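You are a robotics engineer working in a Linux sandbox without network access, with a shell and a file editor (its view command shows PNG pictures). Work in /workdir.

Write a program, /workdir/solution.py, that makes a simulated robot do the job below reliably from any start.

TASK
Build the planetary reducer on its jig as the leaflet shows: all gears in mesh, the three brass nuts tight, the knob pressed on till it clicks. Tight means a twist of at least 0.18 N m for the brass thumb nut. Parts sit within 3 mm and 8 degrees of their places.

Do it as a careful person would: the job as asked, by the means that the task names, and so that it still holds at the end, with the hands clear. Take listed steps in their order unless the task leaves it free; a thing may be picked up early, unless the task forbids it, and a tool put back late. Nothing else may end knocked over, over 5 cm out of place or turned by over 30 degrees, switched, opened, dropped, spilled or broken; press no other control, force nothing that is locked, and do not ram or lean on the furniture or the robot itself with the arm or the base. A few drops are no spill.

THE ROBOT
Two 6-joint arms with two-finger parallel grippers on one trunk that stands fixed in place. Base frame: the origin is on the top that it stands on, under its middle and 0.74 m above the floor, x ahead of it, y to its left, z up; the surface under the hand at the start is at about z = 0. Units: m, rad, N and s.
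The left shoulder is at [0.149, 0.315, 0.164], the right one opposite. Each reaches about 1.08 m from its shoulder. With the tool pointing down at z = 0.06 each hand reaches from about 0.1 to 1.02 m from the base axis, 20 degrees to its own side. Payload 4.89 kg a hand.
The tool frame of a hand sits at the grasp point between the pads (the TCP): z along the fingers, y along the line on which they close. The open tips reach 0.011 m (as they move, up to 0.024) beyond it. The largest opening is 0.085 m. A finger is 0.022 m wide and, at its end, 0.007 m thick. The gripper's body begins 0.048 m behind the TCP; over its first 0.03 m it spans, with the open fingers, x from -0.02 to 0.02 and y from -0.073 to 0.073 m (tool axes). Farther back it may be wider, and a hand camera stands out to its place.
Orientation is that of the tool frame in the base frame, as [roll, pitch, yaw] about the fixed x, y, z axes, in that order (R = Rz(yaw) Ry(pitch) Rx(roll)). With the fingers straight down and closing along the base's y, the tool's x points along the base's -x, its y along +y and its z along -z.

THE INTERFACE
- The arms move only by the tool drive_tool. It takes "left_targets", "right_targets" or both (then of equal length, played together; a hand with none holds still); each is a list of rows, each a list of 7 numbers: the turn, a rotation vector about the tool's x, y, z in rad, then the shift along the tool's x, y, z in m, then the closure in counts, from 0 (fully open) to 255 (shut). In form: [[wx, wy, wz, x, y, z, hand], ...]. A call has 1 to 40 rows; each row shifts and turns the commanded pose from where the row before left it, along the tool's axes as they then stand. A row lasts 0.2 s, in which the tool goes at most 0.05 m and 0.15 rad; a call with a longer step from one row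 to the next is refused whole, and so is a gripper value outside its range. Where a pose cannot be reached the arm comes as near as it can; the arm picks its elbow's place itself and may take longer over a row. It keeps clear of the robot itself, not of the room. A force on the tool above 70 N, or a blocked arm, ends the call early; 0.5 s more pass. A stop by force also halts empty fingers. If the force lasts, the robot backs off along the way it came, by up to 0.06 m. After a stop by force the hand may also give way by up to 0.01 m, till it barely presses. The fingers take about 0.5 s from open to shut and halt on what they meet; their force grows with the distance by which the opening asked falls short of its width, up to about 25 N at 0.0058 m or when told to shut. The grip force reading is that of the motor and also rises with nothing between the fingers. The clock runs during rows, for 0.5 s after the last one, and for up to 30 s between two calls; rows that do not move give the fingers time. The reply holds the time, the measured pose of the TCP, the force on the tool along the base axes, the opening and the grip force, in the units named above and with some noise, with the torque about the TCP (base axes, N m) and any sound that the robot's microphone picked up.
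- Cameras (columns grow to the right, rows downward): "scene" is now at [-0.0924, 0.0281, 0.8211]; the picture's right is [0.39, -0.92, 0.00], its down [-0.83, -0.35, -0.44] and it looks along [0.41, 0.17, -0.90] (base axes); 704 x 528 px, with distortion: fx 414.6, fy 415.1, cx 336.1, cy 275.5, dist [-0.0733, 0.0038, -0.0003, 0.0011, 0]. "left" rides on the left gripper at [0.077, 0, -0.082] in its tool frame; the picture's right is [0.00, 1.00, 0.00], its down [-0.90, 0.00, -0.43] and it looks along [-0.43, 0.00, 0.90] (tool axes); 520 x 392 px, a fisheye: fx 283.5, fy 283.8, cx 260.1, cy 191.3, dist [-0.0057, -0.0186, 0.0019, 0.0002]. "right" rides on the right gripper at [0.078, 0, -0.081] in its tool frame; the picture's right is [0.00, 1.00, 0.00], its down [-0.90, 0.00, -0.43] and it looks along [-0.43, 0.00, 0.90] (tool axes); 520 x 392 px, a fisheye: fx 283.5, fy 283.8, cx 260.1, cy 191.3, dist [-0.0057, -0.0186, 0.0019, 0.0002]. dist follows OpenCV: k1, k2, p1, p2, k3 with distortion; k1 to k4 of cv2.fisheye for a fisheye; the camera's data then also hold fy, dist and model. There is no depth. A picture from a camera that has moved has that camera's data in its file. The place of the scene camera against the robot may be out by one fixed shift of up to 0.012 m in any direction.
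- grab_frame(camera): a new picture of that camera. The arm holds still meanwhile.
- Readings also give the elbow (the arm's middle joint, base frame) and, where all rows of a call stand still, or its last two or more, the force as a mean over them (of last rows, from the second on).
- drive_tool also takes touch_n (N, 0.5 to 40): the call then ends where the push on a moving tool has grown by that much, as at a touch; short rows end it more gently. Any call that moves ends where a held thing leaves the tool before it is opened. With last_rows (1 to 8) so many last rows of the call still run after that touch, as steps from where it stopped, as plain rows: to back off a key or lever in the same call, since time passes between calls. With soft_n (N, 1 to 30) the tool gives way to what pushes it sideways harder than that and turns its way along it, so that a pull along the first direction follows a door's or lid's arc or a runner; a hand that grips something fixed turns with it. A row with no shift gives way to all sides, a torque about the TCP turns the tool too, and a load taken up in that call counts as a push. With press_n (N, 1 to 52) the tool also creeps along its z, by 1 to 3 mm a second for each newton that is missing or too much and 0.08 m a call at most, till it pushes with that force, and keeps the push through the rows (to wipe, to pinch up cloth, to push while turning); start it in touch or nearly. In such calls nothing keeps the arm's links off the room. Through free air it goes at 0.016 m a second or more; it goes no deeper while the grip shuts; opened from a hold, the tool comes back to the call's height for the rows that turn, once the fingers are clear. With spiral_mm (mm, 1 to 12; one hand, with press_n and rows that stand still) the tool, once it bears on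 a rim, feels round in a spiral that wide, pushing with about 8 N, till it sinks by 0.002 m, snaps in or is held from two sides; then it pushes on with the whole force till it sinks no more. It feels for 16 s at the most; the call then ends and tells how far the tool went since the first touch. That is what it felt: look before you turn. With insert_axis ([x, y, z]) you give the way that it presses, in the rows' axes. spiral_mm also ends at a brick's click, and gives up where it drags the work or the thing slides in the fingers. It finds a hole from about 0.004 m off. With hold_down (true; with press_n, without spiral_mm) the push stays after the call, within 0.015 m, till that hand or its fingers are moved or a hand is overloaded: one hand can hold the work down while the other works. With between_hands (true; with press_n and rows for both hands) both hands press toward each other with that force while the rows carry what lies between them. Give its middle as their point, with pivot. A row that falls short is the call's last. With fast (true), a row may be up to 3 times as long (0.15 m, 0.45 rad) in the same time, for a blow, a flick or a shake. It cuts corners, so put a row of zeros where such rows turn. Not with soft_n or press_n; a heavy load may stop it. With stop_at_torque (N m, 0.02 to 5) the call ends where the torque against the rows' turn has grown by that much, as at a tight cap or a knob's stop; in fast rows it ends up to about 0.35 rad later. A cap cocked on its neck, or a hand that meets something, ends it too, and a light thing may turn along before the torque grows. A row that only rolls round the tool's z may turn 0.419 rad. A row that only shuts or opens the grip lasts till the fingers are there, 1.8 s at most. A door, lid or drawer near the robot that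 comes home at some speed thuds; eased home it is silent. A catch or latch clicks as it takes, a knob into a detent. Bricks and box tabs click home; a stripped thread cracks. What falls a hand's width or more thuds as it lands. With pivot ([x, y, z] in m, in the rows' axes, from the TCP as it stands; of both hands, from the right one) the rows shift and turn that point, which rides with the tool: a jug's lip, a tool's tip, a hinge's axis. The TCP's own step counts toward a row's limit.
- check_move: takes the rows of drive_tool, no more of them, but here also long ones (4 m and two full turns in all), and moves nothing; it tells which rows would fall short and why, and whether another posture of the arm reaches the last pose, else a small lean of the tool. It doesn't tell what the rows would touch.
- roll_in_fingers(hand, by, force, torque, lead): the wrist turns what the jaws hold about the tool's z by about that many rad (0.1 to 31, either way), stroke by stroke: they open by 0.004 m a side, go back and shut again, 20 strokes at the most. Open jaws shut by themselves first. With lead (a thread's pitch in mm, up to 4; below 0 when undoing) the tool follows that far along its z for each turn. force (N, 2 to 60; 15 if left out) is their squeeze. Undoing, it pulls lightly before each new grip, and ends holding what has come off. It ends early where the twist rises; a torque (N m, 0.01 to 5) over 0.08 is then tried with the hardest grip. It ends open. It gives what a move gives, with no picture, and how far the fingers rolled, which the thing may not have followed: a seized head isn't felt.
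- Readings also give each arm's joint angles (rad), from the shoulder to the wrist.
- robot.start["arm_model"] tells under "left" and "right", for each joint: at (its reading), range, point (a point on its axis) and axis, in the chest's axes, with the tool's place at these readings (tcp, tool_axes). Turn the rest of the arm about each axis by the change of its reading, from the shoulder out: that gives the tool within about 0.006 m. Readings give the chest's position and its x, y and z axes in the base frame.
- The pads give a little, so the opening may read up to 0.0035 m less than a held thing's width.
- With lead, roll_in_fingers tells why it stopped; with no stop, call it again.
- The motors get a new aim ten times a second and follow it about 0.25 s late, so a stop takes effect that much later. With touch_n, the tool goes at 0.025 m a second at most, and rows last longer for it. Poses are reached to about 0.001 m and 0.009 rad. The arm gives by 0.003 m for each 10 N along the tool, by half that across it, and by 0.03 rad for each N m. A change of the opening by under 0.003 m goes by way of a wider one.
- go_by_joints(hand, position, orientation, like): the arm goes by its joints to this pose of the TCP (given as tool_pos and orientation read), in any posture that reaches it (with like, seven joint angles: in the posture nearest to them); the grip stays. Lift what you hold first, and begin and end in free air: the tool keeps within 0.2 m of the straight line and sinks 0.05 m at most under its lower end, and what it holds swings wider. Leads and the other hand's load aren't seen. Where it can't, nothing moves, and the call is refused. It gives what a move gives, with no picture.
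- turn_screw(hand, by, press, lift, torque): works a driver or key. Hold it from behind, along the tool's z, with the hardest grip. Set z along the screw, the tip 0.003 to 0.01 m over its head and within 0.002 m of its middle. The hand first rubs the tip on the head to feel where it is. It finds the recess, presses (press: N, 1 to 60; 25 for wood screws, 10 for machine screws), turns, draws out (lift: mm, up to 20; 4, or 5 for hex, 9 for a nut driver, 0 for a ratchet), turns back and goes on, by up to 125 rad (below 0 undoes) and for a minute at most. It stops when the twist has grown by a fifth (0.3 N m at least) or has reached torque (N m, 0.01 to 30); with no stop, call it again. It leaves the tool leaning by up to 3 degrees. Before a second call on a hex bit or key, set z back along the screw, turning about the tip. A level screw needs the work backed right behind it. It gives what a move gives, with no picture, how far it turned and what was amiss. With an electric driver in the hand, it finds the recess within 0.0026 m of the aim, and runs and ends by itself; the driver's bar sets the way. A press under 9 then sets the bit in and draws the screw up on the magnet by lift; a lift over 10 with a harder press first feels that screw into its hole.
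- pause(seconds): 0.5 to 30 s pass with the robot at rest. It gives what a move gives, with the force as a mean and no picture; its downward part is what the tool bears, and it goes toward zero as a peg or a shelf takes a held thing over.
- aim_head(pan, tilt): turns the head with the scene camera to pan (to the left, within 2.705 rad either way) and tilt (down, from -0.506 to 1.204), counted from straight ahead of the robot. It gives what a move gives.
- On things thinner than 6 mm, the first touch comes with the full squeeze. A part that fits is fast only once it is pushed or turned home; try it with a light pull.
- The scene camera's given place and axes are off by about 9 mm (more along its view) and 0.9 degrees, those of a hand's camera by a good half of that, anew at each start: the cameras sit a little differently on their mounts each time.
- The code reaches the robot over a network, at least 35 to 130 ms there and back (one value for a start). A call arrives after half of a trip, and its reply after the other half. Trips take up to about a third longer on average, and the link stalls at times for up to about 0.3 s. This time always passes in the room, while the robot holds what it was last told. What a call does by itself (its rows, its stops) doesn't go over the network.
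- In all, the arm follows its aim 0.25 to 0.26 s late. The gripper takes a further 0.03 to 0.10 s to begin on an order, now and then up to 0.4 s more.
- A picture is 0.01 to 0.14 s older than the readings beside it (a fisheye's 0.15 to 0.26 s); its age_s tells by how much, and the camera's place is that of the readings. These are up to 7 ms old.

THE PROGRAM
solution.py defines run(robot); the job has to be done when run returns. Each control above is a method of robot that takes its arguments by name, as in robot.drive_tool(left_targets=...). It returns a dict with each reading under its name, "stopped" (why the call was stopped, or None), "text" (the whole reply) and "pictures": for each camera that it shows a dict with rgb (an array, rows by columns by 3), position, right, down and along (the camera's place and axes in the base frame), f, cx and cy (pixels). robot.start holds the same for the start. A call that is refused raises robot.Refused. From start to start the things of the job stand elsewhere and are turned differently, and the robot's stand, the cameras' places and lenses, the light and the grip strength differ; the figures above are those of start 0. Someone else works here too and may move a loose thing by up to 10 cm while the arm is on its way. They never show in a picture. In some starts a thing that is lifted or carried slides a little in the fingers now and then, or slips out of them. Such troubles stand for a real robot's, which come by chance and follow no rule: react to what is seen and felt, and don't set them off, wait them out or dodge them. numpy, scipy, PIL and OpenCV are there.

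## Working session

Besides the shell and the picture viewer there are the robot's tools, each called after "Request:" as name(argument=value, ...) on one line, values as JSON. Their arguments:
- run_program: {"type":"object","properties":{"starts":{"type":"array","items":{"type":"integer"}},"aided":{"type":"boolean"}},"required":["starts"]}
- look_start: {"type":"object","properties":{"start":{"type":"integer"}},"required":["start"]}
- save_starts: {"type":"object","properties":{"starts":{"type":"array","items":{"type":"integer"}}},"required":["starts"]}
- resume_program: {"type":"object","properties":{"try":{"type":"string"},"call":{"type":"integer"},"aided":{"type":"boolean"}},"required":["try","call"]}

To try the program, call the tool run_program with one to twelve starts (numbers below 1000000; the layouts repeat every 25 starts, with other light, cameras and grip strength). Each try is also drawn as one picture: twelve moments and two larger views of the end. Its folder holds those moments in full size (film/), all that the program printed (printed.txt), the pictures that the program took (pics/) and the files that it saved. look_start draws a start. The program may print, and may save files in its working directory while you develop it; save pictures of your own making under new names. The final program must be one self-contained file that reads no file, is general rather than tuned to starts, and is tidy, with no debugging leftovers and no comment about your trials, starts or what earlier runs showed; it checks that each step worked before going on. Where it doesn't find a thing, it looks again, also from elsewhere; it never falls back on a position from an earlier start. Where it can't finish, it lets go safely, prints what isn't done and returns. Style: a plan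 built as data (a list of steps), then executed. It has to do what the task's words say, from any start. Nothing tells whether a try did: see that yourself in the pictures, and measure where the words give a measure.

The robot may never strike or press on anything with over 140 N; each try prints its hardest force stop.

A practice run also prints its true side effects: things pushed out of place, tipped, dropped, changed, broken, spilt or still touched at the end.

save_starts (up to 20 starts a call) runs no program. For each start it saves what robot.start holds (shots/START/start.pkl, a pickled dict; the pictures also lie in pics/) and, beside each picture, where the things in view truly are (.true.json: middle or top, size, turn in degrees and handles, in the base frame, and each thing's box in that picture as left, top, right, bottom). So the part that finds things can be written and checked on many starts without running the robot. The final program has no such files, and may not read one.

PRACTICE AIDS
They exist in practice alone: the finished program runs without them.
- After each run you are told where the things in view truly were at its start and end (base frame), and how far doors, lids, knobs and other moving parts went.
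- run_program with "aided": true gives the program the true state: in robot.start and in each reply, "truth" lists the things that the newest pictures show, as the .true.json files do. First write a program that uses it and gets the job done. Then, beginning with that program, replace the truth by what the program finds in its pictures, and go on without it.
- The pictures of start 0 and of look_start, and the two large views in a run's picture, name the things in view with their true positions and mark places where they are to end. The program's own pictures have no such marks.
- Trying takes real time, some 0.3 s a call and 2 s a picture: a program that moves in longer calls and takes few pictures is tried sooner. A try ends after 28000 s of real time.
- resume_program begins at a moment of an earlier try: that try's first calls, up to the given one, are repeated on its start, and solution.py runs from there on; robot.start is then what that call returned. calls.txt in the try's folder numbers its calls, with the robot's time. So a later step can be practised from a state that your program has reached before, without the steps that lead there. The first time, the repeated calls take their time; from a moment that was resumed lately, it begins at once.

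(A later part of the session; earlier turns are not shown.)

```bash
cd /workdir; cat dev/src/2_vision.py; sed -n 635,670p runs/039_start133/calls.txt | cut -c1-300; cat runs/039_start133/printed.txt | tail -30
```

```text
# ---------------------------------------------------------------- pictures

def in_sight(eye, points, balls, margin=0.0):
    """Which points no ball hides from the eye; margin widens the balls by that angle."""
    rays, centres = points - eye, balls[:, :3] - eye
    length = norm(rays)[:, None]
    ahead = np.clip(rays @ centres.T / length, 0, None)
    miss = (centres * centres).sum(1) - ahead ** 2 - (balls[:, 3] + margin * ahead) ** 2
    return ~((miss < 0) & (ahead < length) & (norm(centres) > 0.06)).any(1)


class View:
    """A hand camera's picture.  mount corrects the camera's given place (shift, turn)."""

    def __init__(self, picture, mount, tool, balls):
        self.picture, self.tool, self.balls = picture, tool, balls
        self.rgb = picture["rgb"].astype(np.float32)
        self.tone = cv2.GaussianBlur(np.sqrt(self.rgb + 6), (0, 0), 0.6)
        axes = np.array([picture["right"], picture["down"], picture["along"]], float).T
        self.given = Pose(np.array(picture["position"], float), Rotation.from_matrix(axes).as_matrix())
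        self.set_mount(mount)

    def set_mount(self, mount):
        self.camera = self.given @ Pose(mount[:3], turned(mount[3:]))

    def project(self, points):
        local = (points - self.camera.p) @ self.camera.R
        off_axis = norm(local[..., :2]) + 1e-12
        angle = np.arctan2(off_axis, local[..., 2])
        bent = angle * np.polyval([*self.picture["dist"][::-1], 1], np.minimum(angle, 1.3) ** 2)
        focal = np.array([self.picture["f"], self.picture["fy"]])
        return local[..., :2] * (bent / off_axis)[..., None] * focal + [self.picture["cx"], self.picture["cy"]]

    def shows(self, points, margin=0.0):
        """Which points lie within the picture and are not behind the robot."""
        pixels = self.project(points)
        size = np.array(self.rgb.shape[1::-1])
        seen = (((pixels > 4) & (pixels < size - 5)).all(-1)
                & (norm(pixels - size / 2) < 0.54 * size[0]))
        seen[seen] = in_sight(self.camera.p, points[seen], self.balls, margin)
        return seen

    def sample(self, image, pixels):
        pixels = pixels.astype(np.float32)
        return cv2.remap(image, pixels[..., 0], pixels[..., 1], cv2.INTER_LINEAR)

    def contrast(self, pixels, normals):
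        """How sharply the colour changes across an edge at these pixels."""
        return norm(self.sample(self.tone, pixels + 0.75 * normals)
                    - self.sample(self.tone, pixels - 0.75 * normals))

    def edges(self, shape, pose, screens=()):
        """The shape's visible edge points (own frame), their pixels, normals and outline flags.

        screens are (shape, pose) pairs that may stand in the way.
        """
        points, along, outline = shape.edges(pose.inverse().apply(self.camera.p))
        points += np.maximum(MAT - pose.apply(points)[:, 2:], 0) * pose.R[2]
        placed = pose.apply(points)
        seen = self.shows(placed)
        for screen, at in screens:
            into = at.inverse()
            seen &= ~screen.covers(into.apply(placed), into.apply(self.camera.p))
        pixels = self.project(placed[seen])
        ahead = self.project(pose.apply(points[seen] + 0.0002 * along[seen])) - pixels
        normals = ahead[:, ::-1] * [1, -1] / (norm(ahead)[:, None] + 1e-12)
        return points[seen], pixels, normals, outline[seen]

    def trace(self, shape, pose, span, screens=()):
        """For each visible edge point, the sharpest edge within span pixels and its weight."""
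        points, pixels, normals, outline = self.edges(shape, pose, screens)
        if len(points) < 12:
            raise Trouble("the part is hidden from the camera")
        offsets = np.arange(-span - 0.5, span + 0.51, 0.5)
        sharp = self.contrast(pixels[:, None] + offsets[:, None] * normals[:, None], normals[:, None])
        before, peak, after = sharp[:, :-2], sharp[:, 1:-1], sharp[:, 2:]
        merit = np.where((peak >= before) & (peak > after), peak, 0) * np.exp(-(offsets[1:-1] / span) ** 2)
        best = np.arange(len(points)), merit.argmax(1)
        bend = np.minimum(before[best] - 2 * peak[best] + after[best], -1e-6)
        offset = offsets[1:-1][best[1]] + np.clip(0.25 * (before[best] - after[best]) / bend, -0.25, 0.25)
        weight = np.clip((peak[best] - FAINT_EDGE) / FAINT_EDGE, 0, 1) * (merit[best] > 0)
        return Trace(points, pixels + offset[:, None] * normals, normals, offset, weight, outline)


FAINT_EDGE = 0.2
Trace = namedtuple("Trace", "points pixels normals offset weight outline")
Fit = namedtuple("Fit", "pose support")


def spins(shape, pose, turn=None):
    """The pose turned about the shape's own axis, in small steps up to turn either way."""
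    turn = shape.period / 2 if turn is None else turn
    count = 1 + 2 * int(np.ceil(turn * shape.radius / 0.0013))
    return [pose @ Pose.level(0, 0, 0, angle) for angle in np.linspace(-turn, turn, count)]


def search(view, shape, trials, span, screens=()):
    """The trial pose and level shift within span that put the shape's outline on edges."""
    step = 1.3 * norm(trials[0].p - view.camera.p) / view.picture["f"]
    grid = np.arange(-np.ceil(span / step), np.ceil(span / step) + 1) * step
    shifts = np.array([(x, y, 0) for x in grid for y in grid])
    best, best_score = trials[0], -1
    for trial in trials:
        points, _, normals, outline = view.edges(shape, trial, screens)
        pick = np.flatnonzero(outline)[::1 + outline.sum() // 150]
        if len(pick) < 12:
            continue
        sharp = view.contrast(view.project(trial.apply(points[pick]) + shifts[:, None]), normals[pick])
        scores = (sharp / (sharp + 4 * FAINT_EDGE)).mean(1)
        if scores.max() > best_score:
            best, best_score = trial.shifted(shifts[scores.argmax()]), scores.max()
    return best


def fit(views, shape, pose, freedom, screens=(), mount=None, spans=(3, 2, 1.5, 1.5)):
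    """Refines a pose on the edges in the views.

    freedom is how far it is likely off: three shifts and three turns, in the base's axes.
    With mount, that camera correction is refined too, in place.
    """
    scale = np.concatenate([freedom, np.zeros(6) if mount is None else [0.01] * 3 + [0.015] * 3])
    free = scale > 0
    first_mount = None if mount is None else mount.copy()

    def settle(values):
        change = np.zeros(12)
        change[free] = values * scale[free]
        if mount is not None:
            mount[:] = first_mount + change[6:]
            for view in views:
                view.set_mount(mount)
        return Pose(pose.p + change[:3], turned(change[3:6]) @ pose.R)

    def misses(values):
        placed = settle(values)
        gaps = [((view.project(placed.apply(t.points)) - t.pixels) * t.normals).sum(1)
                for view, t in zip(views, traces)]
        gaps = np.concatenate(gaps)
        return np.concatenate([trust * np.sign(gaps) * np.sqrt(np.log1p((gaps / 0.5) ** 2)), values])

    values = np.zeros(free.sum())
    for span in spans:
        placed = settle(values)
        traces = [view.trace(shape, placed, span, screens) for view in views]
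        trust = 0.5 * np.sqrt(np.concatenate([t.weight * np.where(t.outline, 1, 0.4) for t in traces]))
        values = least_squares(misses, values, max_nfev=10, ftol=1e-4).x
    placed = settle(values)
    return Fit(placed, min(support(view, shape, placed, screens) for view in views))


def likeliest(fits):
    return max(fits, key=lambda fit: fit.support)


def support(view, shape, pose, screens=()):
    """The share of the shape's outline that the picture bears out."""
    trace = view.trace(shape, pose, 1.5, screens)
    return np.mean((trace.weight * (np.abs(trace.offset) < 0.9))[trace.outline])


ON_BENCH = np.array([0.003, 0.003, 0, 0, 0, 0.1])
TOPPLED = np.array([0.003, 0.003, 0.0005, 0.05, 0.05, 0.1])
# The tilts, in degrees, at which a kind comes to rest when it falls over.
RESTS = {"output carrier": (43,), "middle carrier": (40,), "nut": (40,)}


def resting(shape, middle, axes):
    """The pose of a shape that lies on the bench with these axes and its middle over a place."""
    return Pose(middle - axes[:, 2] * shape.height / 2, axes).at_height(-shape.underside(axes))


def recognise(view, kind, middle, span, screens):
    """The best fit of a kind that stands or lies on the bench, or stands in the block, within span of a place."""
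    shape, fits = SHAPES[kind], []
    try:
        for z in (0, IN_BLOCK) if kind == "output carrier" else (0,):
            start = search(view, shape, spins(shape, Pose.level(*middle[:2], z)), span, screens)
            fits.append(fit([view], shape, start, ON_BENCH, screens))
        for tilt in np.radians(RESTS.get(kind, ()) if likeliest(fits).support < 0.8 else ()):
            trials = [resting(shape, middle, tipped(tilt, toward)) for toward in np.arange(36) * TAU / 36]
            start = search(view, shape, trials, span, screens)
            start = search(view, shape, spins(shape, start), 0.002, screens)
            fits.append(fit([view], shape, start, TOPPLED, screens, spans=(4, 3, 2, 1.5)))
    except Trouble:
        return Fit(None, 0.0)
    return likeliest(fits)


def refit(view, kind, trials, span, freedom, screens):
    """The best fit of a kind within span of one of the trial poses."""
    try:
        return fit([view], SHAPES[kind], search(view, SHAPES[kind], trials, span, screens), freedom, screens)
    except Trouble:
        return Fit(trials[0], 0.0)


# ---------------------------------------------------------------- a part that lies anyhow

VOXEL = np.array([0.0015, 0.0015, 0.0025])
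EDGE_WAYS = 6
ANYHOW = np.array([0.003, 0.003, 0.003, 0.15, 0.15, 0.15])
REVERSIBLE = ("ring", "cover", "bearing", "planet", "knob")


def edge_way(normals):
    """The numbers of the directions nearest to these normals in a picture."""
    return np.round(np.arctan2(normals[:, 1], normals[:, 0]) * EDGE_WAYS / np.pi).astype(int) % EDGE_WAYS


def strange_edges(view, things):
    """For each direction, a picture of the edges that the (shape, pose) things do not explain, spread out a little."""
    slopes = np.stack(np.gradient(view.tone, axis=(1, 0)), -1)
    sharp = np.array([1.5 * norm(slopes @ heading(way * np.pi / EDGE_WAYS)[:2]) for way in range(EDGE_WAYS)])
    edges = np.clip(sharp / FAINT_EDGE / 3, 0, 1) * (sharp > 0.9 * sharp.max(0))
    explained = np.zeros(edges.shape, np.uint8)
    for thing in things:
        _, pixels, normals, _ = view.edges(*thing, [other for other in things if other is not thing])
        columns, rows = np.round(pixels).astype(int).T
        for turn in (-1, 0, 1):
            explained[(edge_way(normals) + turn) % EDGE_WAYS, rows, columns] = 1
    spread = cv2.getStructuringElement(cv2.MORPH_ELLIPSE, (5, 5))
    edges = [edge * (1 - 0.7 * cv2.dilate(known, spread)) for edge, known in zip(edges, explained)]
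    return [(255 * cv2.GaussianBlur(cv2.dilate(edge, spread), (0, 0), 0.8)).astype(np.uint8) for edge in edges]


def attitudes(kind):
    """Axes that cover all the ways in which a kind can lie."""
    shape = SHAPES[kind]
    step = 0.25 if shape.radius < 0.025 else 0.18
    for tilt in np.arange(0, TAU / 4 + step / 2 if kind in REVERSIBLE else np.pi + step / 2, step):
        for toward in np.linspace(0, TAU, 1 + int(TAU * abs(np.sin(tilt)) / step), endpoint=False):
            for spin in (0, TOOTH / 2) if shape.period == TOOTH else (0,):
                yield tipped(tilt, toward) @ turned(spin * UP)


def buried(points, things):
    """Which points are well below the top of one of the things."""
    under = np.zeros(points.shape[:-1], bool)
    for shape, pose in things:
        local = pose.inverse().apply(points)
        under |= local[..., 2] < shape.column(local)[1] - 0.003
    return under


def vote(views, kind, low, high, things):
    """Rough poses, the likeliest first, for a kind whose middle is in the box from low to high.

    The pictures' edges are cast into the box; each attitude's edge points then add up what they meet there.
    """
    shape = SHAPES[kind]
    middle = shape.height / 2 * UP
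    size, rim = (np.ceil(span / VOXEL).astype(int) for span in (high - low, np.hypot(shape.radius, middle[2])))
    pictures = [strange_edges(view, things) for view in views]
    volumes = np.zeros((len(views), EDGE_WAYS, *(size + 2 * rim)[::-1]), np.uint8)
    for level in range(volumes.shape[2]):
        rows, columns = np.indices(volumes.shape[3:])
        points = low + (np.dstack([columns, rows, 0 * rows + level]) - rim) * VOXEL
        free = ~buried(points, things) & (points[..., 2] > -VOXEL[2])
        for view, edges, volume in zip(views, pictures, volumes):
            pixels = view.project(points)
            volume[:, level] = [free * view.sample(edge, pixels) for edge in edges]
    found, centre = [], (low + high) / 2
    for axes in attitudes(kind):
        score = np.zeros(size[::-1], np.uint16)
        for view, volume in zip(views, volumes):
            points, along, outline = shape.edges((view.camera.p - centre) @ axes + middle)
            weights = np.cumsum(np.where(outline, 1, 0.4))
            pick = np.searchsorted(weights, np.linspace(0, weights[-1], 50, endpoint=False))
            points, along = (points[pick] - middle) @ axes.T, along[pick] @ axes.T
            ahead = view.project(centre + points + 0.0002 * along) - view.project(centre + points)
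            for (x, y, z), way in zip(np.round(points / VOXEL).astype(int) + rim, edge_way(ahead[:, ::-1] * [1, -1])):
                score += volume[way, z:z + size[2], y:y + size[1], x:x + size[0]]
        place = low + VOXEL * np.unravel_index(score.argmax(), score.shape)[::-1]
        found.append(Fit(Pose(place - axes @ middle, axes), score.max()))
    return [found.pose for found in sorted(found, key=lambda found: found.support, reverse=True)]


def locate(views, kind, low, high, things):
    """The best fit, in all views at once, of a kind that lies among the things with its middle in a box."""
    shape, tried, fits = SHAPES[kind], [], [Fit(None, 0.0)]
    middle = shape.height / 2 * UP
    alike = [pose.apply(middle) for other, pose in things if other is shape]
    for pose in vote(views, kind, low, high, things):
        if len(tried) > 11 or fits[-1].support > 0.74:
            break
        if sum(norm(pose.p - other.p) < 0.006 and pose.R[:, 2] @ other.R[:, 2] > 0.92 for other in tried) > 1:
            continue
        tried.append(pose)
        try:
            for spans in ((5, 4, 3), (3, 2, 1.5, 1.5)):
                pose = max(spins(shape, pose)[::1 + (spans[0] > 3)],
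                           key=lambda pose: sum(view.trace(shape, pose, 3).weight.mean() for view in views))
                pose, backing = fit(views, shape, pose, ANYHOW, things, spans=spans)
        except Trouble:
            continue
        rims = pose.apply(shape.rims[:, :3])
        note("candidate", backing, pose.p, pose.R[:, 2], buried(rims, things).mean())  # DEV
        if (buried(rims, things).mean() < 0.15 and rims[:, 2].min() > -0.003
                and all(norm(pose.apply(middle) - other) > 0.01 for other in alike)):
            fits.append(Fit(pose, backing))
    return likeliest(fits)
635 1498.4 s drive_tool
636 1499.2 s drive_tool
637 1500.8 s drive_tool
638 1501.8 s drive_tool
639 1501.8 s grab_frame
640 1510.2 s drive_tool
641 1518.8 s drive_tool
642 1519.6 s drive_tool
643 1519.7 s grab_frame
644 1527.2 s drive_tool
645 1529.9 s drive_tool
646 1530.0 s grab_frame
647 1530.7 s check_move
648 1533.4 s drive_tool
649 1534.8 s drive_tool
650 1535.9 s drive_tool
651 1536.9 s drive_tool
652 1537.7 s drive_tool
653 1538.5 s drive_tool
654 1539.3 s drive_tool
655 1540.2 s drive_tool
656 1541.0 s drive_tool
657 1541.8 s drive_tool
658 1542.6 s drive_tool
659 1543.3 s drive_tool
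660 1544.2 s drive_tool
661 1544.9 s drive_tool
662 1546.5 s drive_tool
663 1547.5 s drive_tool
664 1554.2 s drive_tool
housing: the part slipped out of the fingers
planet: the part slipped out of the fingers
cover: the cover has slid in the fingers
nut: the arm fell short of its aim
nut: the arm fell short of its aim
nut: the arm fell short of its aim
nut: the arm fell short of its aim
nut: the arm fell short of its aim
nut: the arm fell short of its aim
nut: the arm fell short of its aim
nut: the arm fell short of its aim
nut: the arm fell short of its aim
nut: the arm fell short of its aim
Stopped: the nut could not be put in.  Not done: nut, nut, knob.
```

```bash
cd /workdir; cat dev/src/8_build.py; ls runs/039_start133 runs/039_start133/pics | head -30
```

```text
# ---------------------------------------------------------------- building

@dataclass
class Step:
    """One part of the leaflet: where it goes and how.

    on names what places it round the jig's axis; number counts the stud or pin.
    seat is the height of its underside when home, entry that at which it first meets the stack.
    The fingers push it to within short of home; finish names what is done then.
    """
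    kind: str
    on: str
    seat: float
    entry: float
    number: int = 0
    push: float = 3.0
    finish: str = "release"
    short: float = 0.0012


PLAN = [
    Step("housing", "studs", 0.014, STUD_TOP),
    Step("bearing", "axis", 0.018, 0.0245, push=8),
    Step("output carrier", "axis", 0.0098, 0.0315, push=8),
    Step("ring", "studs", 0.031, STUD_TOP),
    *[Step("planet", "pin", 0.0372, 0.050, number, 6, "push_home", 0.0075) for number in range(3)],
    Step("middle carrier", "planets", 0.0372, 0.0492, push=6),
    Step("ring", "studs", 0.050, STUD_TOP),
    *[Step("planet", "pin", 0.0562, 0.069, number, 6, "push_home", 0.0075) for number in range(3)],
    Step("sun", "planets", 0.0562, 0.0682, push=6),
    Step("cover", "studs", 0.069, 0.0895, push=2),
    *[Step("nut", "stud", 0.077, STUD_TOP, number, 4, "screw_down", 0.0088) for number in range(3)],
    Step("knob", "axis", 0.0792, 0.0895, push=6, finish="click_on", short=0.006),
]
NUT_TORQUES = (0.27, 0.24, 0.22, 0.20)  # N m; 0.18 counts as tight, and the lower ones are for fingers that slide
NUT_PITCH = 1.0  # mm
SEATED = 0.0018
ON_STACK = np.array([0.001, 0.001, 0.0002, 0.004, 0.004, 0.1])
CENTRED = ("housing", "bearing", "output carrier", "middle carrier", "sun")


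def offsets(twists):
    """Small (x, y, twist) offsets from a seat, in notches and degrees, the nearest first."""
    trials = [(x, y, twist) for x in range(-2, 3) for y in range(-2, 3) for twist in twists]
    return sorted(trials, key=lambda trial: np.hypot(np.hypot(*trial[:2]), trial[2] / 12))[1:]


NUDGES, TWISTS = offsets([0])[:12], offsets([0, 4, -4, 8, -8, 12, -12, 16])[:32]


class Builder(Handler):
    """Carries out the steps.  upset says that something may have knocked the stack's gears round."""

    def __init__(self, robot):
        super().__init__(robot)
        self.to_do, self.upset = list(PLAN), False

    def topmost(self, kind):
        """The index in the stack of the last part of this kind."""
        return max(index for index, (other, _) in enumerate(self.bench.stack) if kind in other)

    def carrier_turn(self):
        """How far the topmost carrier's pins are turned from the studs."""
        return wrap(self.bench.stack[self.topmost("carrier")][1].yaw - self.bench.jig.yaw, TAU / 3)

    def seats(self, step):
        """All poses in which the part is home."""
        middle, yaw = self.bench.jig.p, self.bench.jig.yaw
        if step.on == "stud":
            middle = middle + STUD_RADIUS * heading(yaw + THIRDS[step.number])
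        elif step.on != "studs":
            middle = np.mean([pose.p for kind, pose in self.bench.stack if kind in CENTRED][-3:], axis=0)
        if step.on == "pin":
            middle = middle + PIN_RADIUS * heading(yaw + THIRDS[step.number] + self.carrier_turn())
            yaw += TOOTH / 2 - 2 * self.carrier_turn()
        elif step.on == "planets":
            planets = [pose for _, pose in self.bench.stack[-3:]]
            middle = np.mean([middle] + [planet.p for planet in planets], axis=0)
            teeth = [2 * np.arctan2(*(planet.p - middle)[1::-1]) - planet.yaw + TOOTH / 2 - yaw for planet in planets]
            yaw += np.angle(np.exp(1j * np.array(teeth) * TAU / TOOTH).sum()) * TOOTH / TAU
        period = SHAPES[step.kind].period or TAU / 12
        return [Pose.level(*middle[:2], step.seat, yaw + turn) for turn in np.arange(0, TAU - 0.01, period)]

    def fetch(self, step):
        """Takes a part for this step into the right hand, by a hold that suits its seat."""
        for _ in range(5):
            part, best_merit, best = self.find(step.kind), 0.0, None
            for hold in self.holds(self.right, part, GRIPS[step.kind]) if part.pose.tilt < 0.1 else []:
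                if hold.merit > best_merit + 0.0005:
                    at_seat, _ = self.best_seat(self.right, step.kind, hold.pose.inverse(), self.seats(step))
                    merit = min(hold.merit, at_seat)
                    if merit > best_merit:
                        best_merit, best = merit, hold
            note("hold merit", best_merit)  # DEV
            if best:
                if self.pick(self.right, part, best):
                    return
                self.set_down(self.right)
            else:
                self.relay(part)
        raise Trouble(f"no hold on the {step.kind} suits its seat")

    def present(self, step):
        """Brings the part over its seat and measures it there; returns the seat."""
        arm = self.right
        _, seat = self.best_seat(arm, step.kind, self.held, self.seats(step))
        if not seat:
            raise Trouble(f"the hand has no room at the seat of the {step.kind}")
        over = seat.at_height(max(STUD_TOP, self.bench.stack_top) + 0.02)
        arm.go(over @ self.held.inverse(), [seat @ self.held.inverse()], self.bench.jig)
        if not self.measure(arm):
            raise Trouble(f"the {step.kind} has slid in the fingers")
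        return seat

    def height(self):
        """Of the held part's underside."""
        return (self.right.at @ self.held).p[2]

    def sink(self, force, floor):
        """Lets the part sink under a light push till it stops or its underside is down to the floor."""
        self.right.press(force, floor + self.right.at.p[2] - self.height())
        note("pressed", self.height() * 1000, self.right.force)  # DEV

    def feel_for(self, seat, trials, force):
        """Tries small (x, y, twist) offsets from the seat under a light push; returns the one that lets the part on."""
        arm, top = self.right, self.height()
        for x, y, twist in trials:
            trial = seat.shifted([x * NOTCH, y * NOTCH, 0]).spun(np.radians(twist))
            goal = trial.at_height(self.height()) @ self.held.inverse()
            goal.p[:] = arm.aim.p + np.round((goal.p - arm.aim.p) / NOTCH) * NOTCH * [1, 1, 0]
            arm.play(line(arm.aim, goal, turn=0.06) + [goal] * 2, press_n=force)
            note("felt", x, y, twist, self.height() * 1000, arm.force, arm.torque)  # DEV
            if self.height() < top - 0.001:
                return trial
        return None

    def insert(self, step, seat):
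        """Lowers the part till it is as far in as the fingers can take it; returns its seat as felt, or None."""
        arm = self.right
        arm.settle(seat.at_height(step.entry + 0.002) @ self.held.inverse(), self.held.p)
        note("aimed", ((arm.at @ self.held).p - seat.p) * 1000, np.degrees(wrap((arm.at @ self.held).yaw - seat.yaw)))  # DEV
        for _ in range(4):
            self.check_grip(arm)
            self.sink(min(step.push, 3), step.seat - 0.003)
            if self.height() > step.seat + step.short and step.push > 3:
                self.sink(step.push, step.seat - 0.003)
            self.check_grip(arm)
            if self.height() > step.seat + step.short:
                self.measure(arm)
            if self.height() < step.seat - 0.002:
                return None
            if self.height() < step.seat + step.short:
                note("in", ((arm.at @ self.held).p - seat.p) * 1000, np.degrees(wrap((arm.at @ self.held).yaw - seat.yaw)))  # DEV
                return seat
            seat = self.feel_for(seat, TWISTS if step.on in ("pin", "planets") else NUDGES, min(step.push, 4))
            if not seat:
                break
        return None

    def put_in(self, step):
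        """Fetches a part and puts it in, measuring it anew if it does not go; returns its seat."""
        if step.on == "planets" or step.on == "pin" and self.upset:
            self.review_gears(step)
        self.fetch(step)
        self.right.clicked = False
        for _ in range(2):
            seat = self.insert(step, self.present(step))
            if seat:
                return seat
            self.draw_out(self.right)
        raise Trouble(f"the {step.kind} does not go in")

    def look_at_seat(self, step, yaw=None):
        target = self.seats(step)[0].at_height(step.entry).p
        return self.look_at(target, SHAPES[step.kind].radius, 0.17, [self.right], yaw, self.bench.jig)[1]

    def review(self, view, index, trials, span):
        """The pose of a part of the stack as the picture shows it, near one of the trials; else the pose it had."""
        kind, pose = self.bench.stack[index]
        others = [thing for thing in self.bench.built() if thing[1] is not pose]
        found = refit(view, kind, trials, span, ON_STACK, others)
        note("review", kind, found.support, (found.pose.p - pose.p) * 1000, np.degrees(wrap(found.pose.yaw - pose.yaw, SHAPES[kind].period)))  # DEV
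        return Pose.level(*found.pose.p[:2], pose.p[2], found.pose.yaw) if found.support > RECOGNISED else pose

    def review_carrier(self, view):
        """Looks how far the topmost carrier has turned, by its last planet or else by its pins."""
        def rolled(index, turn):
            kind, pose = stack[index]
            return pose.spun(turn, axis).spun(-3 * turn * (kind == "planet"))

        stack, first = self.bench.stack, self.topmost("carrier")
        axis, gears = stack[first][1].p, [index for index in range(first, len(stack)) if stack[index][0] != "ring"]
        kind, was = stack[gears[-1]]
        now = self.review(view, gears[-1], [rolled(gears[-1], turn) for turn in np.linspace(-1, 1, 61)], 0.001)
        turn = now.yaw - was.yaw
        if kind == "planet":
            turn = np.angle(complex(*(now.p - axis)[:2]) / complex(*(was.p - axis)[:2]))
        note("carrier rolled", np.degrees(wrap(turn)))  # DEV
        for index in gears if abs(wrap(turn)) > 0.04 else []:
            stack[index] = stack[index][0], rolled(index, wrap(turn))

    def review_gears(self, step):
        """Looks how the gears stand that this one is to mesh with, for they turn easily."""
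        stack, view = self.bench.stack, self.look_at_seat(step)
        self.review_carrier(view)
        self.upset = False
        for index in (-3, -2, -1) if step.on == "planets" else ():
            stack[index] = "planet", self.review(view, index, spins(SHAPES["planet"], stack[index][1]), 0.003)
        note("sun seat", (self.seats(step)[0].p - self.bench.jig.p) * 1000, np.degrees([self.seats(step)[0].yaw - self.bench.jig.yaw, wrap(4 * self.carrier_turn(), TOOTH)]))  # DEV

    def fallen_in(self, step):
        """The seat of a part that has dropped into its place, or toward it; None if it is not there."""
        shape, seat, view = SHAPES[step.kind], self.seats(step)[0], self.look_at_seat(step)
        fits = [self.fit_on_stack(view, step.kind, seat.at_height(z))
                for z in np.arange(step.seat, step.entry + 0.003, 0.003)]
        note("fallen in", np.array([f.support for f in fits]))  # DEV
        found = likeliest(fits)
        if found.support < RECOGNISED:
            return None
        hold = Pose((shape.height + tip_reach(0)) * UP + self.probe(step), pointing_down(TAU / 6 + TAU / 4))
        _, seat = self.best_seat(self.right, step.kind, hold.inverse(), self.seats(step))
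        if not seat:
            return None
        self.right.set_opening(0)
        self.right.go(seat.at_height(max(STUD_TOP, found.pose.p[2]) + 0.01) @ hold, ignore=self.bench.jig)
        return seat if self.feel_top(step, seat, 3, found.pose.p[2] - step.seat) > -0.003 else None

    def probe(self, step):
        """Where on the part, in its frame, the fingertips press: between two ears, or in the middle."""
        return 0.039 * heading(TAU / 6) * (step.on == "studs")

    def feel_top(self, step, seat, force, above):
        """Presses the shut fingertips on a part that stands about so far above its seat; returns how far it does."""
        arm, probe = self.right, self.probe(step)
        home = step.seat + SHAPES[step.kind].top_near(probe) + tip_reach(0)
        place = seat.apply(probe) + (step.on == "pin") * (self.bench.jig.p - seat.p) / 8
        if arm.opening:
            arm.rise(home + above + 0.005 - arm.at.p[2])
            arm.set_opening(0)
        arm.settle(Pose(place, arm.aim.R).at_height(home + above + 0.002), within=0.001)
        arm.press(force, home - 0.004)
        above = arm.at.p[2] - home
        note("top", above * 1000, arm.force)  # DEV
        arm.rise(0.002 + GIVE * force)
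        return above

    def release(self, step, seat):
        if self.holder:
            self.let_go(self.right)
        else:
            self.push_home(step, seat)

    def loosen_hold(self, step):
        """Lets go of the part, if it is held; returns how far above its seat it may stand."""
        if not self.holder:
            return step.short
        above = self.height() - step.seat
        self.let_go(self.right)
        return above

    def push_home(self, step, seat):
        """Lets the part slide on and presses it with the fingertips, as they cannot follow a planet into its ring."""
        above = self.loosen_hold(step)
        for force in (5, 10, 20):
            above = self.feel_top(step, seat, force, above)
            if above < 0.001:
                break
        if abs(above) > SEATED:
            raise Trouble(f"the {step.kind} stands {1000 * above:.1f} mm from its seat")

    def roll(self, by, **options):
        """Turns the nut between the fingers; tells whether the twist rose to the torque asked for."""
        arm = self.right
        arm.read(arm.robot.roll_in_fingers(hand=arm.name, by=by, lead=float(np.sign(by)) * NUT_PITCH, **options))
        arm.aim, arm.opening = arm.at, arm.width
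        note("rolled", arm.at.p[2] * 1000)  # DEV
        return "rose to the torque" in arm.said

    def screw_down(self, step, seat):
        """Runs the nut down till it takes the torque, and feels whether it is then on the cover."""
        arm, grip = self.right, GRIPS[step.kind]
        home = Pose(seat.p + (grip.tip + tip_reach(grip.width)) * UP, arm.aim.R)
        above, tight, torques = step.short, False, NUT_TORQUES
        for _ in range(6):
            if not self.holder:
                above = self.feel_top(step, seat, 3, above)
                if above < -SEATED:
                    break
                if above < SEATED and tight:
                    return
                if above < SEATED:
                    torques = torques[1:] or torques
                arm.set_opening(grip.clear)
                arm.settle(Pose(home.p + above * UP, arm.aim.R))
            arm.cargo, self.held, self.holder = arm.cargo[:0], None, None
            if tight:
                self.roll(-3.0)
            for _ in range(4):
                tight = self.roll(31.0, torque=torques[0])
                if tight or arm.at.p[2] < home.p[2] - 0.002:
                    break
            above = step.short
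        raise Trouble("the nut does not screw down tight")

    def click_on(self, step, seat):
        """Presses ever harder till the click is heard, and feels whether the knob is then all the way down."""
        arm = self.right
        if self.holder:
            self.sink(10, step.seat - 0.003)
        above = self.loosen_hold(step)
        for force in (5, 20, 40):
            above = self.feel_top(step, seat, force, above)
            if arm.clicked and abs(above) < SEATED:
                return
        raise Trouble("the knob does not click home")

    def fit_on_stack(self, view, kind, pose):
        try:
            return fit([view], SHAPES[kind], pose, ON_STACK, self.bench.built())
        except Trouble:
            return Fit(pose, 0.0)

    def check(self, step, seat):
        """Looks at the part just put in and adds it to the stack."""
        arm = self.right
        arm.rise(max(0.135, step.seat + 0.075) - arm.at.p[2])
        arm.set_opening(GRIPS[step.kind].clear)
        result = self.fit_on_stack(arm.look(), step.kind, seat)
        if result.support < RECOGNISED:
            note("weak check", result.support)  # DEV
            result = likeliest([result, self.fit_on_stack(self.look_at_seat(step, arm.aim.yaw), step.kind, seat)])
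        if result.support < RECOGNISED - 0.1:
            raise Trouble(f"the {step.kind} is not seen in its place")
        note("check", result.support, (result.pose.p - seat.p) * 1000, np.degrees([result.pose.tilt, wrap(result.pose.yaw - seat.yaw)]))  # DEV
        pose = Pose.level(*result.pose.p[:2], step.seat, result.pose.yaw)
        if step.kind == "planet":
            index = self.topmost("carrier")
            turn = -wrap(pose.yaw - self.bench.jig.yaw - TOOTH / 2 + 2 * self.carrier_turn(), TOOTH) / 2
            self.bench.stack[index] = self.bench.stack[index][0], self.bench.stack[index][1].spun(turn)
            note("carrier turn", np.degrees(self.carrier_turn()))  # DEV
        self.bench.stack.append((step.kind, pose))

    def take_up(self, step, may_press):
        """After a trouble: returns the seat if the part is out of the hand and in its place; else clears it away."""
        self.empty_hands()
        if self.astray is None:
            return None
        self.upset = True
        seat = may_press and self.bench.jig_gap(self.astray) < 0.03 and self.fallen_in(step)
        if seat or self.retrieve(step.kind):
            return seat
        if not self.holder and self.astray is not None:
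            if self.bench.jig_gap(self.astray) > 0.03:  # it is not in the way, and is looked for like any other
                self.astray = None
                return None
            if step.kind in ("planet", "sun") and norm((self.astray - self.bench.jig.p)[:2]) < 0.03:
                raise Trapped(f"the {step.kind} is trapped in the ring")
        raise Trouble(f"the {step.kind} is not back on the bench")

    def carry_out(self, step):
        """Does one step, and after a trouble takes it up again from what is then seen."""
        presses = 0
        for attempt in range(10):
            try:
                seat = attempt and self.take_up(step, may_press=presses < 2)
                presses = presses + 1 if seat else 0
                seat = seat or self.put_in(step)
                self.astray = seat.p
                getattr(self, step.finish)(step, seat)
                self.check(step, seat)
                self.astray = None
                return
            except (Missing, Trapped):
                raise
            except MISHAPS as trouble:
                print(f"{step.kind}: {trouble}")
                note("TROUBLE", trouble, "" if isinstance(trouble, Trouble) else traceback.format_exc())  # DEV
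        raise Trouble(f"the {step.kind} could not be put in")

    def take_apart(self):
        """Frees a trapped gear: the ring round it, then the gear, then that ring's planets go back to the bench."""
        def take_off(index):
            part = Part(*stack.pop(index), known=True)
            self.bench.confirm(part)
            return self.retrieve(part.kind, part, tries=6)

        stack, ring = self.bench.stack, self.topmost("ring")
        kind, place, self.to_do = self.to_do[0].kind, self.astray, PLAN[ring:]
        if take_off(ring):
            self.astray = place
            if self.retrieve(kind, tries=6) and all(take_off(-1) for _ in stack[ring:]):
                return
        raise Trouble("the stage could not be taken apart")

    def build(self):
        """Goes through the plan, and back to the last ring if a gear gets trapped in it."""
        for _ in range(5):
            try:
                while self.to_do:
                    k = len(PLAN) - len(self.to_do); checkpoint((self, k), k); note("STEP", k, self.to_do[0].kind)  # DEV
                    self.carry_out(self.to_do[0])
                    self.to_do.pop(0)
                return
            except Trapped as trouble:
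                print(f"Taking the last stage apart: {trouble}.")
                note("TROUBLE apart")  # DEV
                self.take_apart()
        raise Trouble("gears keep getting trapped")

    def stand_clear(self):
        """Sets down what is held and takes the hands away from the work."""
        try:
            self.empty_hands()
        except Trouble:
            if self.holder:
                self.holder.move(self.holder.aim.at_height(0), step=0.004, touch_n=3, **STEADY)
                self.let_go(self.holder)
        for arm in (self.right, self.left):
            try:
                arm.park()
            except Blocked:
                arm.rise(0.05)


def run(robot):
    robot = begin(robot)  # DEV
    builder = Builder(robot)
    if STATE: builder = resumed(); builder.survey = lambda: None  # DEV
    try:
        builder.survey()
        builder.__dict__.pop("survey", None)  # DEV
        builder.build()
        print("The reducer is built.")
        dev_end(builder)  # DEV
    except (*MISHAPS, robot.Refused) as trouble:
        note("GAVE UP", trouble, traceback.format_exc())  # DEV
        print(f"Stopped: {trouble}.  Not done: {', '.join(step.kind for step in builder.to_do)}.")
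    try:
        builder.stand_clear()
    except MISHAPS as trouble:
        print(f"The hands could not be taken clear: {trouble}.")
runs/039_start133:
calls.txt
film
film.png
pics
printed.txt
solution.py

runs/039_start133/pics:
000_left.json
000_left.png
000_right.json
000_right.png
000_scene.json
000_scene.png
002_left.json
002_left.png
005_left.json
005_left.png
007_left.json
007_left.png
010_right.json
010_right.png
012_right.json
012_right.png
015_right.json
015_right.png
017_right.json
017_right.png
020_right.json
```

```bash
cd /workdir; cat dev/src/4_bench.py; grep -n "bearing" dev/src/1_shapes.py dev/src/3a_spotting.py; cat dev/build.sh; cat dev/e40.py
```

```text
# ---------------------------------------------------------------- the bench

@dataclass(eq=False)
class Part:
    """A loose part as last seen; known once its outline was fitted from close by.

    A stray is anything that has turned up on the bare bench and is only taken for this kind.
    An awkward part is one for which neither hand found a hold.
    """
    kind: str
    pose: Pose
    merit: float = 1.0
    known: bool = False
    stray: bool = False
    awkward: bool = False

    @property
    def middle(self):
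        return self.pose.apply(SHAPES[self.kind].height / 2 * UP)

    @property
    def face(self):
        return face_of(self.kind)

    @property
    def in_block(self):
        return self.kind == "output carrier" and self.pose.tilt < 0.1 and abs(self.pose.p[2] - IN_BLOCK) < 0.003

    @property
    def stands(self):
        """Whether it is upright, on the bench itself or in the block."""
        return self.pose.tilt < 0.1 and self.pose.p[2] < 0.004 or self.in_block

    @property
    def floor(self):
        """The level that it rests on: the block's top or the bench."""
        lowest = self.pose.p[2] + SHAPES[self.kind].underside(self.pose.R)
        return BLOCK_TOP * (self.in_block or abs(lowest - BLOCK_TOP) < 0.003)

    @property
    def may_be(self):
        return [self.kind] if self.known else [self.kind, *ALIKE.get(self.kind, ())]

    def columns(self):
        """Upright cylinders (x, y, radius, top) that hold it."""
        shape = SHAPES[self.kind]
        if self.floor:
            return [(*self.middle[:2], max(BLOCK_RADIUS, shape.radius), BLOCK_TOP + shape.height)]
        if not self.stands:
            rims = self.pose.apply(shape.rims[:, :3])
            rims = rims[np.argsort(-rims[:, 2])]
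            cells, highest = np.unique(np.round(rims[:, :2] / 0.014) @ [1, 1j], return_index=True)
            return [(0.014 * cell.real, 0.014 * cell.imag, 0.01, top) for cell, top in zip(cells, rims[highest, 2])]
        if shape.radius < STUD_RADIUS or not self.known:
            return [(*self.pose.p[:2], shape.radius, shape.height)]
        ears = self.pose.apply(STUD_RADIUS * heading(THIRDS))
        return [(*self.pose.p[:2], 0.044, shape.height)] + [(*ear[:2], 0.009, shape.height) for ear in ears]


class Bench:
    """What is known of the bench: where it is bare, its walls, the jig and the loose parts.

    stack lists the (kind, pose) of what is built; sought is the kind that anything new on the bench is taken for.
    """
    LOW_THING, TALL_THING, LEAFLET_SLOPE, OWN_ROOM = 0.05, 0.26, 1.7, 0.33

    def __init__(self, walls, feet):
        self.walls, self.feet = walls, feet
        self.jig, self.mapped = None, False
        self.stack, self.sought = [], None
        self.forget()

    @property
    def stack_top(self):
        return max([JIG_TOP] + [pose.p[2] + SHAPES[kind].height for kind, pose in self.stack])

    def built(self):
        """The (shape, pose) of the jig and of the stack's upper parts."""
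        return [(SHAPES["jig"], self.jig)] + [(SHAPES[kind], pose) for kind, pose in self.stack[-6:]]

    def forget(self):
        self.bare = np.zeros(GRID.shape[:2], bool)
        self.parts = []
        self.update()

    def sure_parts(self):
        return [part for part in self.parts if part.merit > SURE]

    def jig_gap(self, points):
        """Level distance from the jig's plate; below 0 over it."""
        beyond = np.abs(self.jig.inverse().apply(points)[..., :2] - JIG_MIDDLE) - JIG_HALF
        return norm(np.maximum(beyond, 0)) + np.minimum(beyond.max(-1), 0)

    def foot_gap(self, place):
        """Level distance from the nearest of the robot's feet."""
        return (norm(place[..., None, :2] - self.feet[:, :2]) - self.feet[:, 3]).min(-1)

    def take_in(self, view):
        """Adds what a picture from above shows and drops the parts that it shows to be gone."""
        if view.camera.p[2] < STUD_TOP + 0.025:
            return
        plan = Plan(view)
        if self.jig is not None:
            plan.seen &= ~plan.outline(self.jig.p, 0.064, self.stack_top)
            for z in (0, JIG_TOP):
                plan.seen &= self.jig_gap(plan.at_height(z)) > 0.002
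        bare = cv2.erode(plan.bare.astype(np.uint8), np.ones((2, 2))) > 0
        self.bare[plan.window] |= bare & (self.tall[plan.window] > 0) if self.mapped else bare
        for part in list(self.parts):
            colour, _, outer, height = part.face
            height += part.pose.p[2] * part.stands
            cells = plan.outline(part.middle, outer, height, height)
            there = ~plan.bare if part.stray or not part.stands else has_colour(plan.colours, colour)
            whole = cells.sum() > 0.8 * np.pi * (outer / CELL) ** 2
            if whole and plan.seen[cells].mean() > 0.8 and there[cells].mean() < 0.2:
                self.parts.remove(part)
        for finder in (plan.spot, plan.patches):
            for kind in list(FACES)[self.jig is not None:]:
                for place, merit in finder(kind):
                    self.note(Part(kind, Pose.level(*place), merit))
        if self.sought:
            self.note_strays(plan)
        self.update()

    def note_strays(self, plan):
        """Lists what hides bench that was bare, unless a known thing accounts for it."""
        fresh = self.bare[plan.window] & ~plan.bare
        for z in (0.01, 0.02, 0.035):
            fresh &= self.low[self.cells(plan.at_height(z))] > 0.002
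        for part in self.sure_parts():
            fresh &= ~plan.outline(part.middle, SHAPES[part.kind].radius + 0.003, SHAPES[part.kind].height)
        for place, merit in plan.patches(self.sought, fresh):
            self.parts = [part for part in self.parts if not part.stray or norm(part.pose.p - place) > 0.02]
            if self.foot_gap(place) > 0.01:
                self.parts.append(Part(self.sought, Pose.level(*place), merit, stray=True))

    def note(self, new):
        """Lists a sighting, unless a likelier or larger part stands in its place."""
        def rank(part):
            return part.merit > SURE, part.face[2], part.merit

        if self.foot_gap(new.middle) < 0.015:
            return
        rivals = [part for part in self.parts
                  if norm((part.middle - new.middle)[:2]) < 0.9 * max(part.face[2], new.face[2]) + 0.008]
        if new.merit <= SURE:
            rivals = [part for part in rivals if part.merit > SURE or part.kind == new.kind]
        if not any(rank(part) > rank(new) or part.known for part in rivals):
            self.parts = [part for part in self.parts if part not in rivals] + [new]

    def confirm(self, part):
        """Lists a part whose outline was fitted, in the place of all sightings there."""
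        def stays(other):
            under = other.merit > SURE and other.kind != part.kind and not part.stands and part.face[2] > 0.03
            return under or norm((other.middle - part.middle)[:2]) > max(0.02, 0.8 * part.face[2])

        self.parts = [*filter(stays, self.parts), part]
        self.update()

    def cells(self, points):
        cells = np.clip(np.round((points[..., :2] - CORNER) / CELL).astype(int), 0, np.array(self.bare.shape) - 1)
        return cells[..., 0], cells[..., 1]

    def tall_gap(self, points):
        return self.tall[self.cells(points)]

    def signed_distance(self, taken):
        inside, outside = (cv2.distanceTransform(m.astype(np.uint8), cv2.DIST_L2, 5) for m in (taken, ~taken))
        return np.clip((outside - inside) * CELL, -1, 1)

    def paint(self, cells, part, value):
        """Sets the cells under and just round a part, and round the block if it rests on that."""
        shape = SHAPES[part.kind]
        radius = max(shape.radius + 0.004 + 0.2 * shape.height, BLOCK_RADIUS + 0.012 if part.floor else 0)
        row, column = np.round((part.middle[:2] - CORNER) / CELL).astype(int).tolist()
        cv2.circle(cells.view(np.uint8), (column, row), int(radius / CELL), value, -1)

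    def take_away(self, part):
        self.parts.remove(part)
        if not part.floor:
            self.paint(self.bare, part, 1)
        self.update()

    def update(self):
        """Whatever is neither bare bench nor a known thing counts as an obstacle.

        Once the bench is mapped the walls and the tall things stay, for a low view can see under them.
        """
        unknown = cv2.morphologyEx((~self.bare).astype(np.uint8), cv2.MORPH_CLOSE, np.ones((3, 3)))
        for part in self.sure_parts():
            self.paint(unknown, part, 0)
        if self.jig is not None:
            unknown[self.jig_gap(GRID) < 0.008] = 0
        self.unknown = cv2.morphologyEx(unknown, cv2.MORPH_OPEN, np.ones((5, 5))) > 0
        self.low = self.signed_distance(self.unknown)
        if self.mapped:
            return
        for axis in (0, 1):
            wide = np.flatnonzero(self.bare.sum(1 - axis) * CELL > 0.08)
            if len(wide):
                self.walls[axis] = max(self.walls[axis], CORNER[axis] + wide[-1] * CELL - 0.02)
        broad = cv2.morphologyEx(unknown, cv2.MORPH_CLOSE, np.ones((9, 9)))
        broad = cv2.morphologyEx(broad, cv2.MORPH_OPEN, np.ones((55, 55)))
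        broad[GRID[..., 0] < self.OWN_ROOM] = 0
        self.tall = self.signed_distance(broad > 0)

    def gaps(self, balls, ignore=None):
        """Each ball's gap to the nearest thing.  Broad obstacles may lean back like the leaflet.

        ignore is a part, or the jig for what is stacked on it.
        """
        centres, z = balls[..., :3], balls[..., 2]
        low, tall = self.low[self.cells(centres)], self.tall_gap(centres)
        gaps = [(self.walls - centres[..., :2]).min(-1), np.maximum(low, z - self.LOW_THING),
                np.maximum((z + self.LEAFLET_SLOPE * tall) / np.hypot(1, self.LEAFLET_SLOPE), z - self.TALL_THING)]
        columns = [column for part in self.sure_parts() if part is not ignore for column in part.columns()]
        if self.jig is not None:
            gaps.append(np.maximum(self.jig_gap(centres), z - JIG_TOP))
            columns += [(*stud[:2], 0.003, STUD_TOP) for stud in self.jig.apply(STUD_RADIUS * heading(THIRDS))]
            if isinstance(ignore, Part) and self.jig_gap(ignore.middle) < 0.03:
                near = z < self.stack_top + 0.05
                for shape, pose in self.built()[1:]:
                    gaps.append(np.ones(z.shape))
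                    gaps[-1][near] = shape.gaps(pose.inverse().apply(centres[near]))
            elif ignore is not self.jig:
                columns.append((*self.jig.p[:2], 0.065, self.stack_top))
        for x, y, radius, top in columns:
            aside, above = np.hypot(centres[..., 0] - x, centres[..., 1] - y) - radius, z - top
            gaps.append(np.where((aside > 0) & (above > 0), np.hypot(aside, above), np.maximum(aside, above)))
        return np.min(gaps, axis=0) - balls[..., 3]
dev/src/1_shapes.py:153:        "bearing": Shape([(0, 0.013, circle(0.016), [circle(0.0075)]),
dev/src/3a_spotting.py:28:    "bearing": ("reddish", 0.008, 0.015, 0.011),
#!/bin/bash
# build.sh [tail.py [state file]]
cd /workdir/dev
if [ -z "$1" ]; then cat src/*.py | grep -v '# DEV$' > ../solution.py; else
cat src/*.py harness.py "$1" > ../solution.py
if [ -n "$2" ]; then echo "STATE = '$(tail -1 ../runs/$2)'" >> ../solution.py; echo "resume at call $(head -1 ../runs/$2)"; fi; fi
python3 -m py_compile ../solution.py && wc -l ../solution.py; rm -rf ../__pycache__
from lib import *
def lab(im,t): im=np.ascontiguousarray(im); cv2.putText(im,t,(6,22),0,0.7,(255,0,0),2); return im
def shots(run):
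    T=[(int(l.split()[0]),float(l.split()[1])) for l in open(f'/workdir/runs/{run}/calls.txt') if 'grab_frame' in l]
    allp=sorted([f for f in glob.glob(f'/workdir/runs/{run}/pics/*.png') if not os.path.basename(f).startswith('000')],key=lambda f:int(os.path.basename(f).split('_')[0]))
    return [(n,t,f) for (n,t),f in zip(T,allp)]
if __name__=='__main__':
    ims=[]; P=np.array([0.188,0.396,0.007])
    for n,t,f in shots('039_start125'):
        v=mkview(f)
        if t>150 and v.shows(P[None])[0] and norm(v.camera.p-P)<0.27:
            s=recognise(v,'bearing',P*[1,1,0],0.015,[]).support
            ims.append(lab(crop(v,P,0.04,260,0.7),'%d %s %.2f'%(n,f[-8],s))); print(n,t,os.path.basename(f),v.camera.p.round(3),round(float(s),2))
    save('a',ims[:18],6)
    ims=[]; P=np.array([0.442,0.293,0.008])
    for n,t,f in shots('039_start131'):
        v=mkview(f)
        if (t>1480 or t<100) and v.shows(P[None])[0]: ims.append(lab(crop(v,P,0.06,195,0.7),'%d %.0f'%(n,t)))
    save('b',ims[:40],8)
    S=shots('039_start133'); print([(n,t) for n,t,f in S[-8:]])
    save('c',[lab(cv2.resize(gam(mkview(f).rgb,0.7),(390,294)),'%d %s %.0f'%(n,f[-8],t)) for n,t,f in S[-8:]],4)
```

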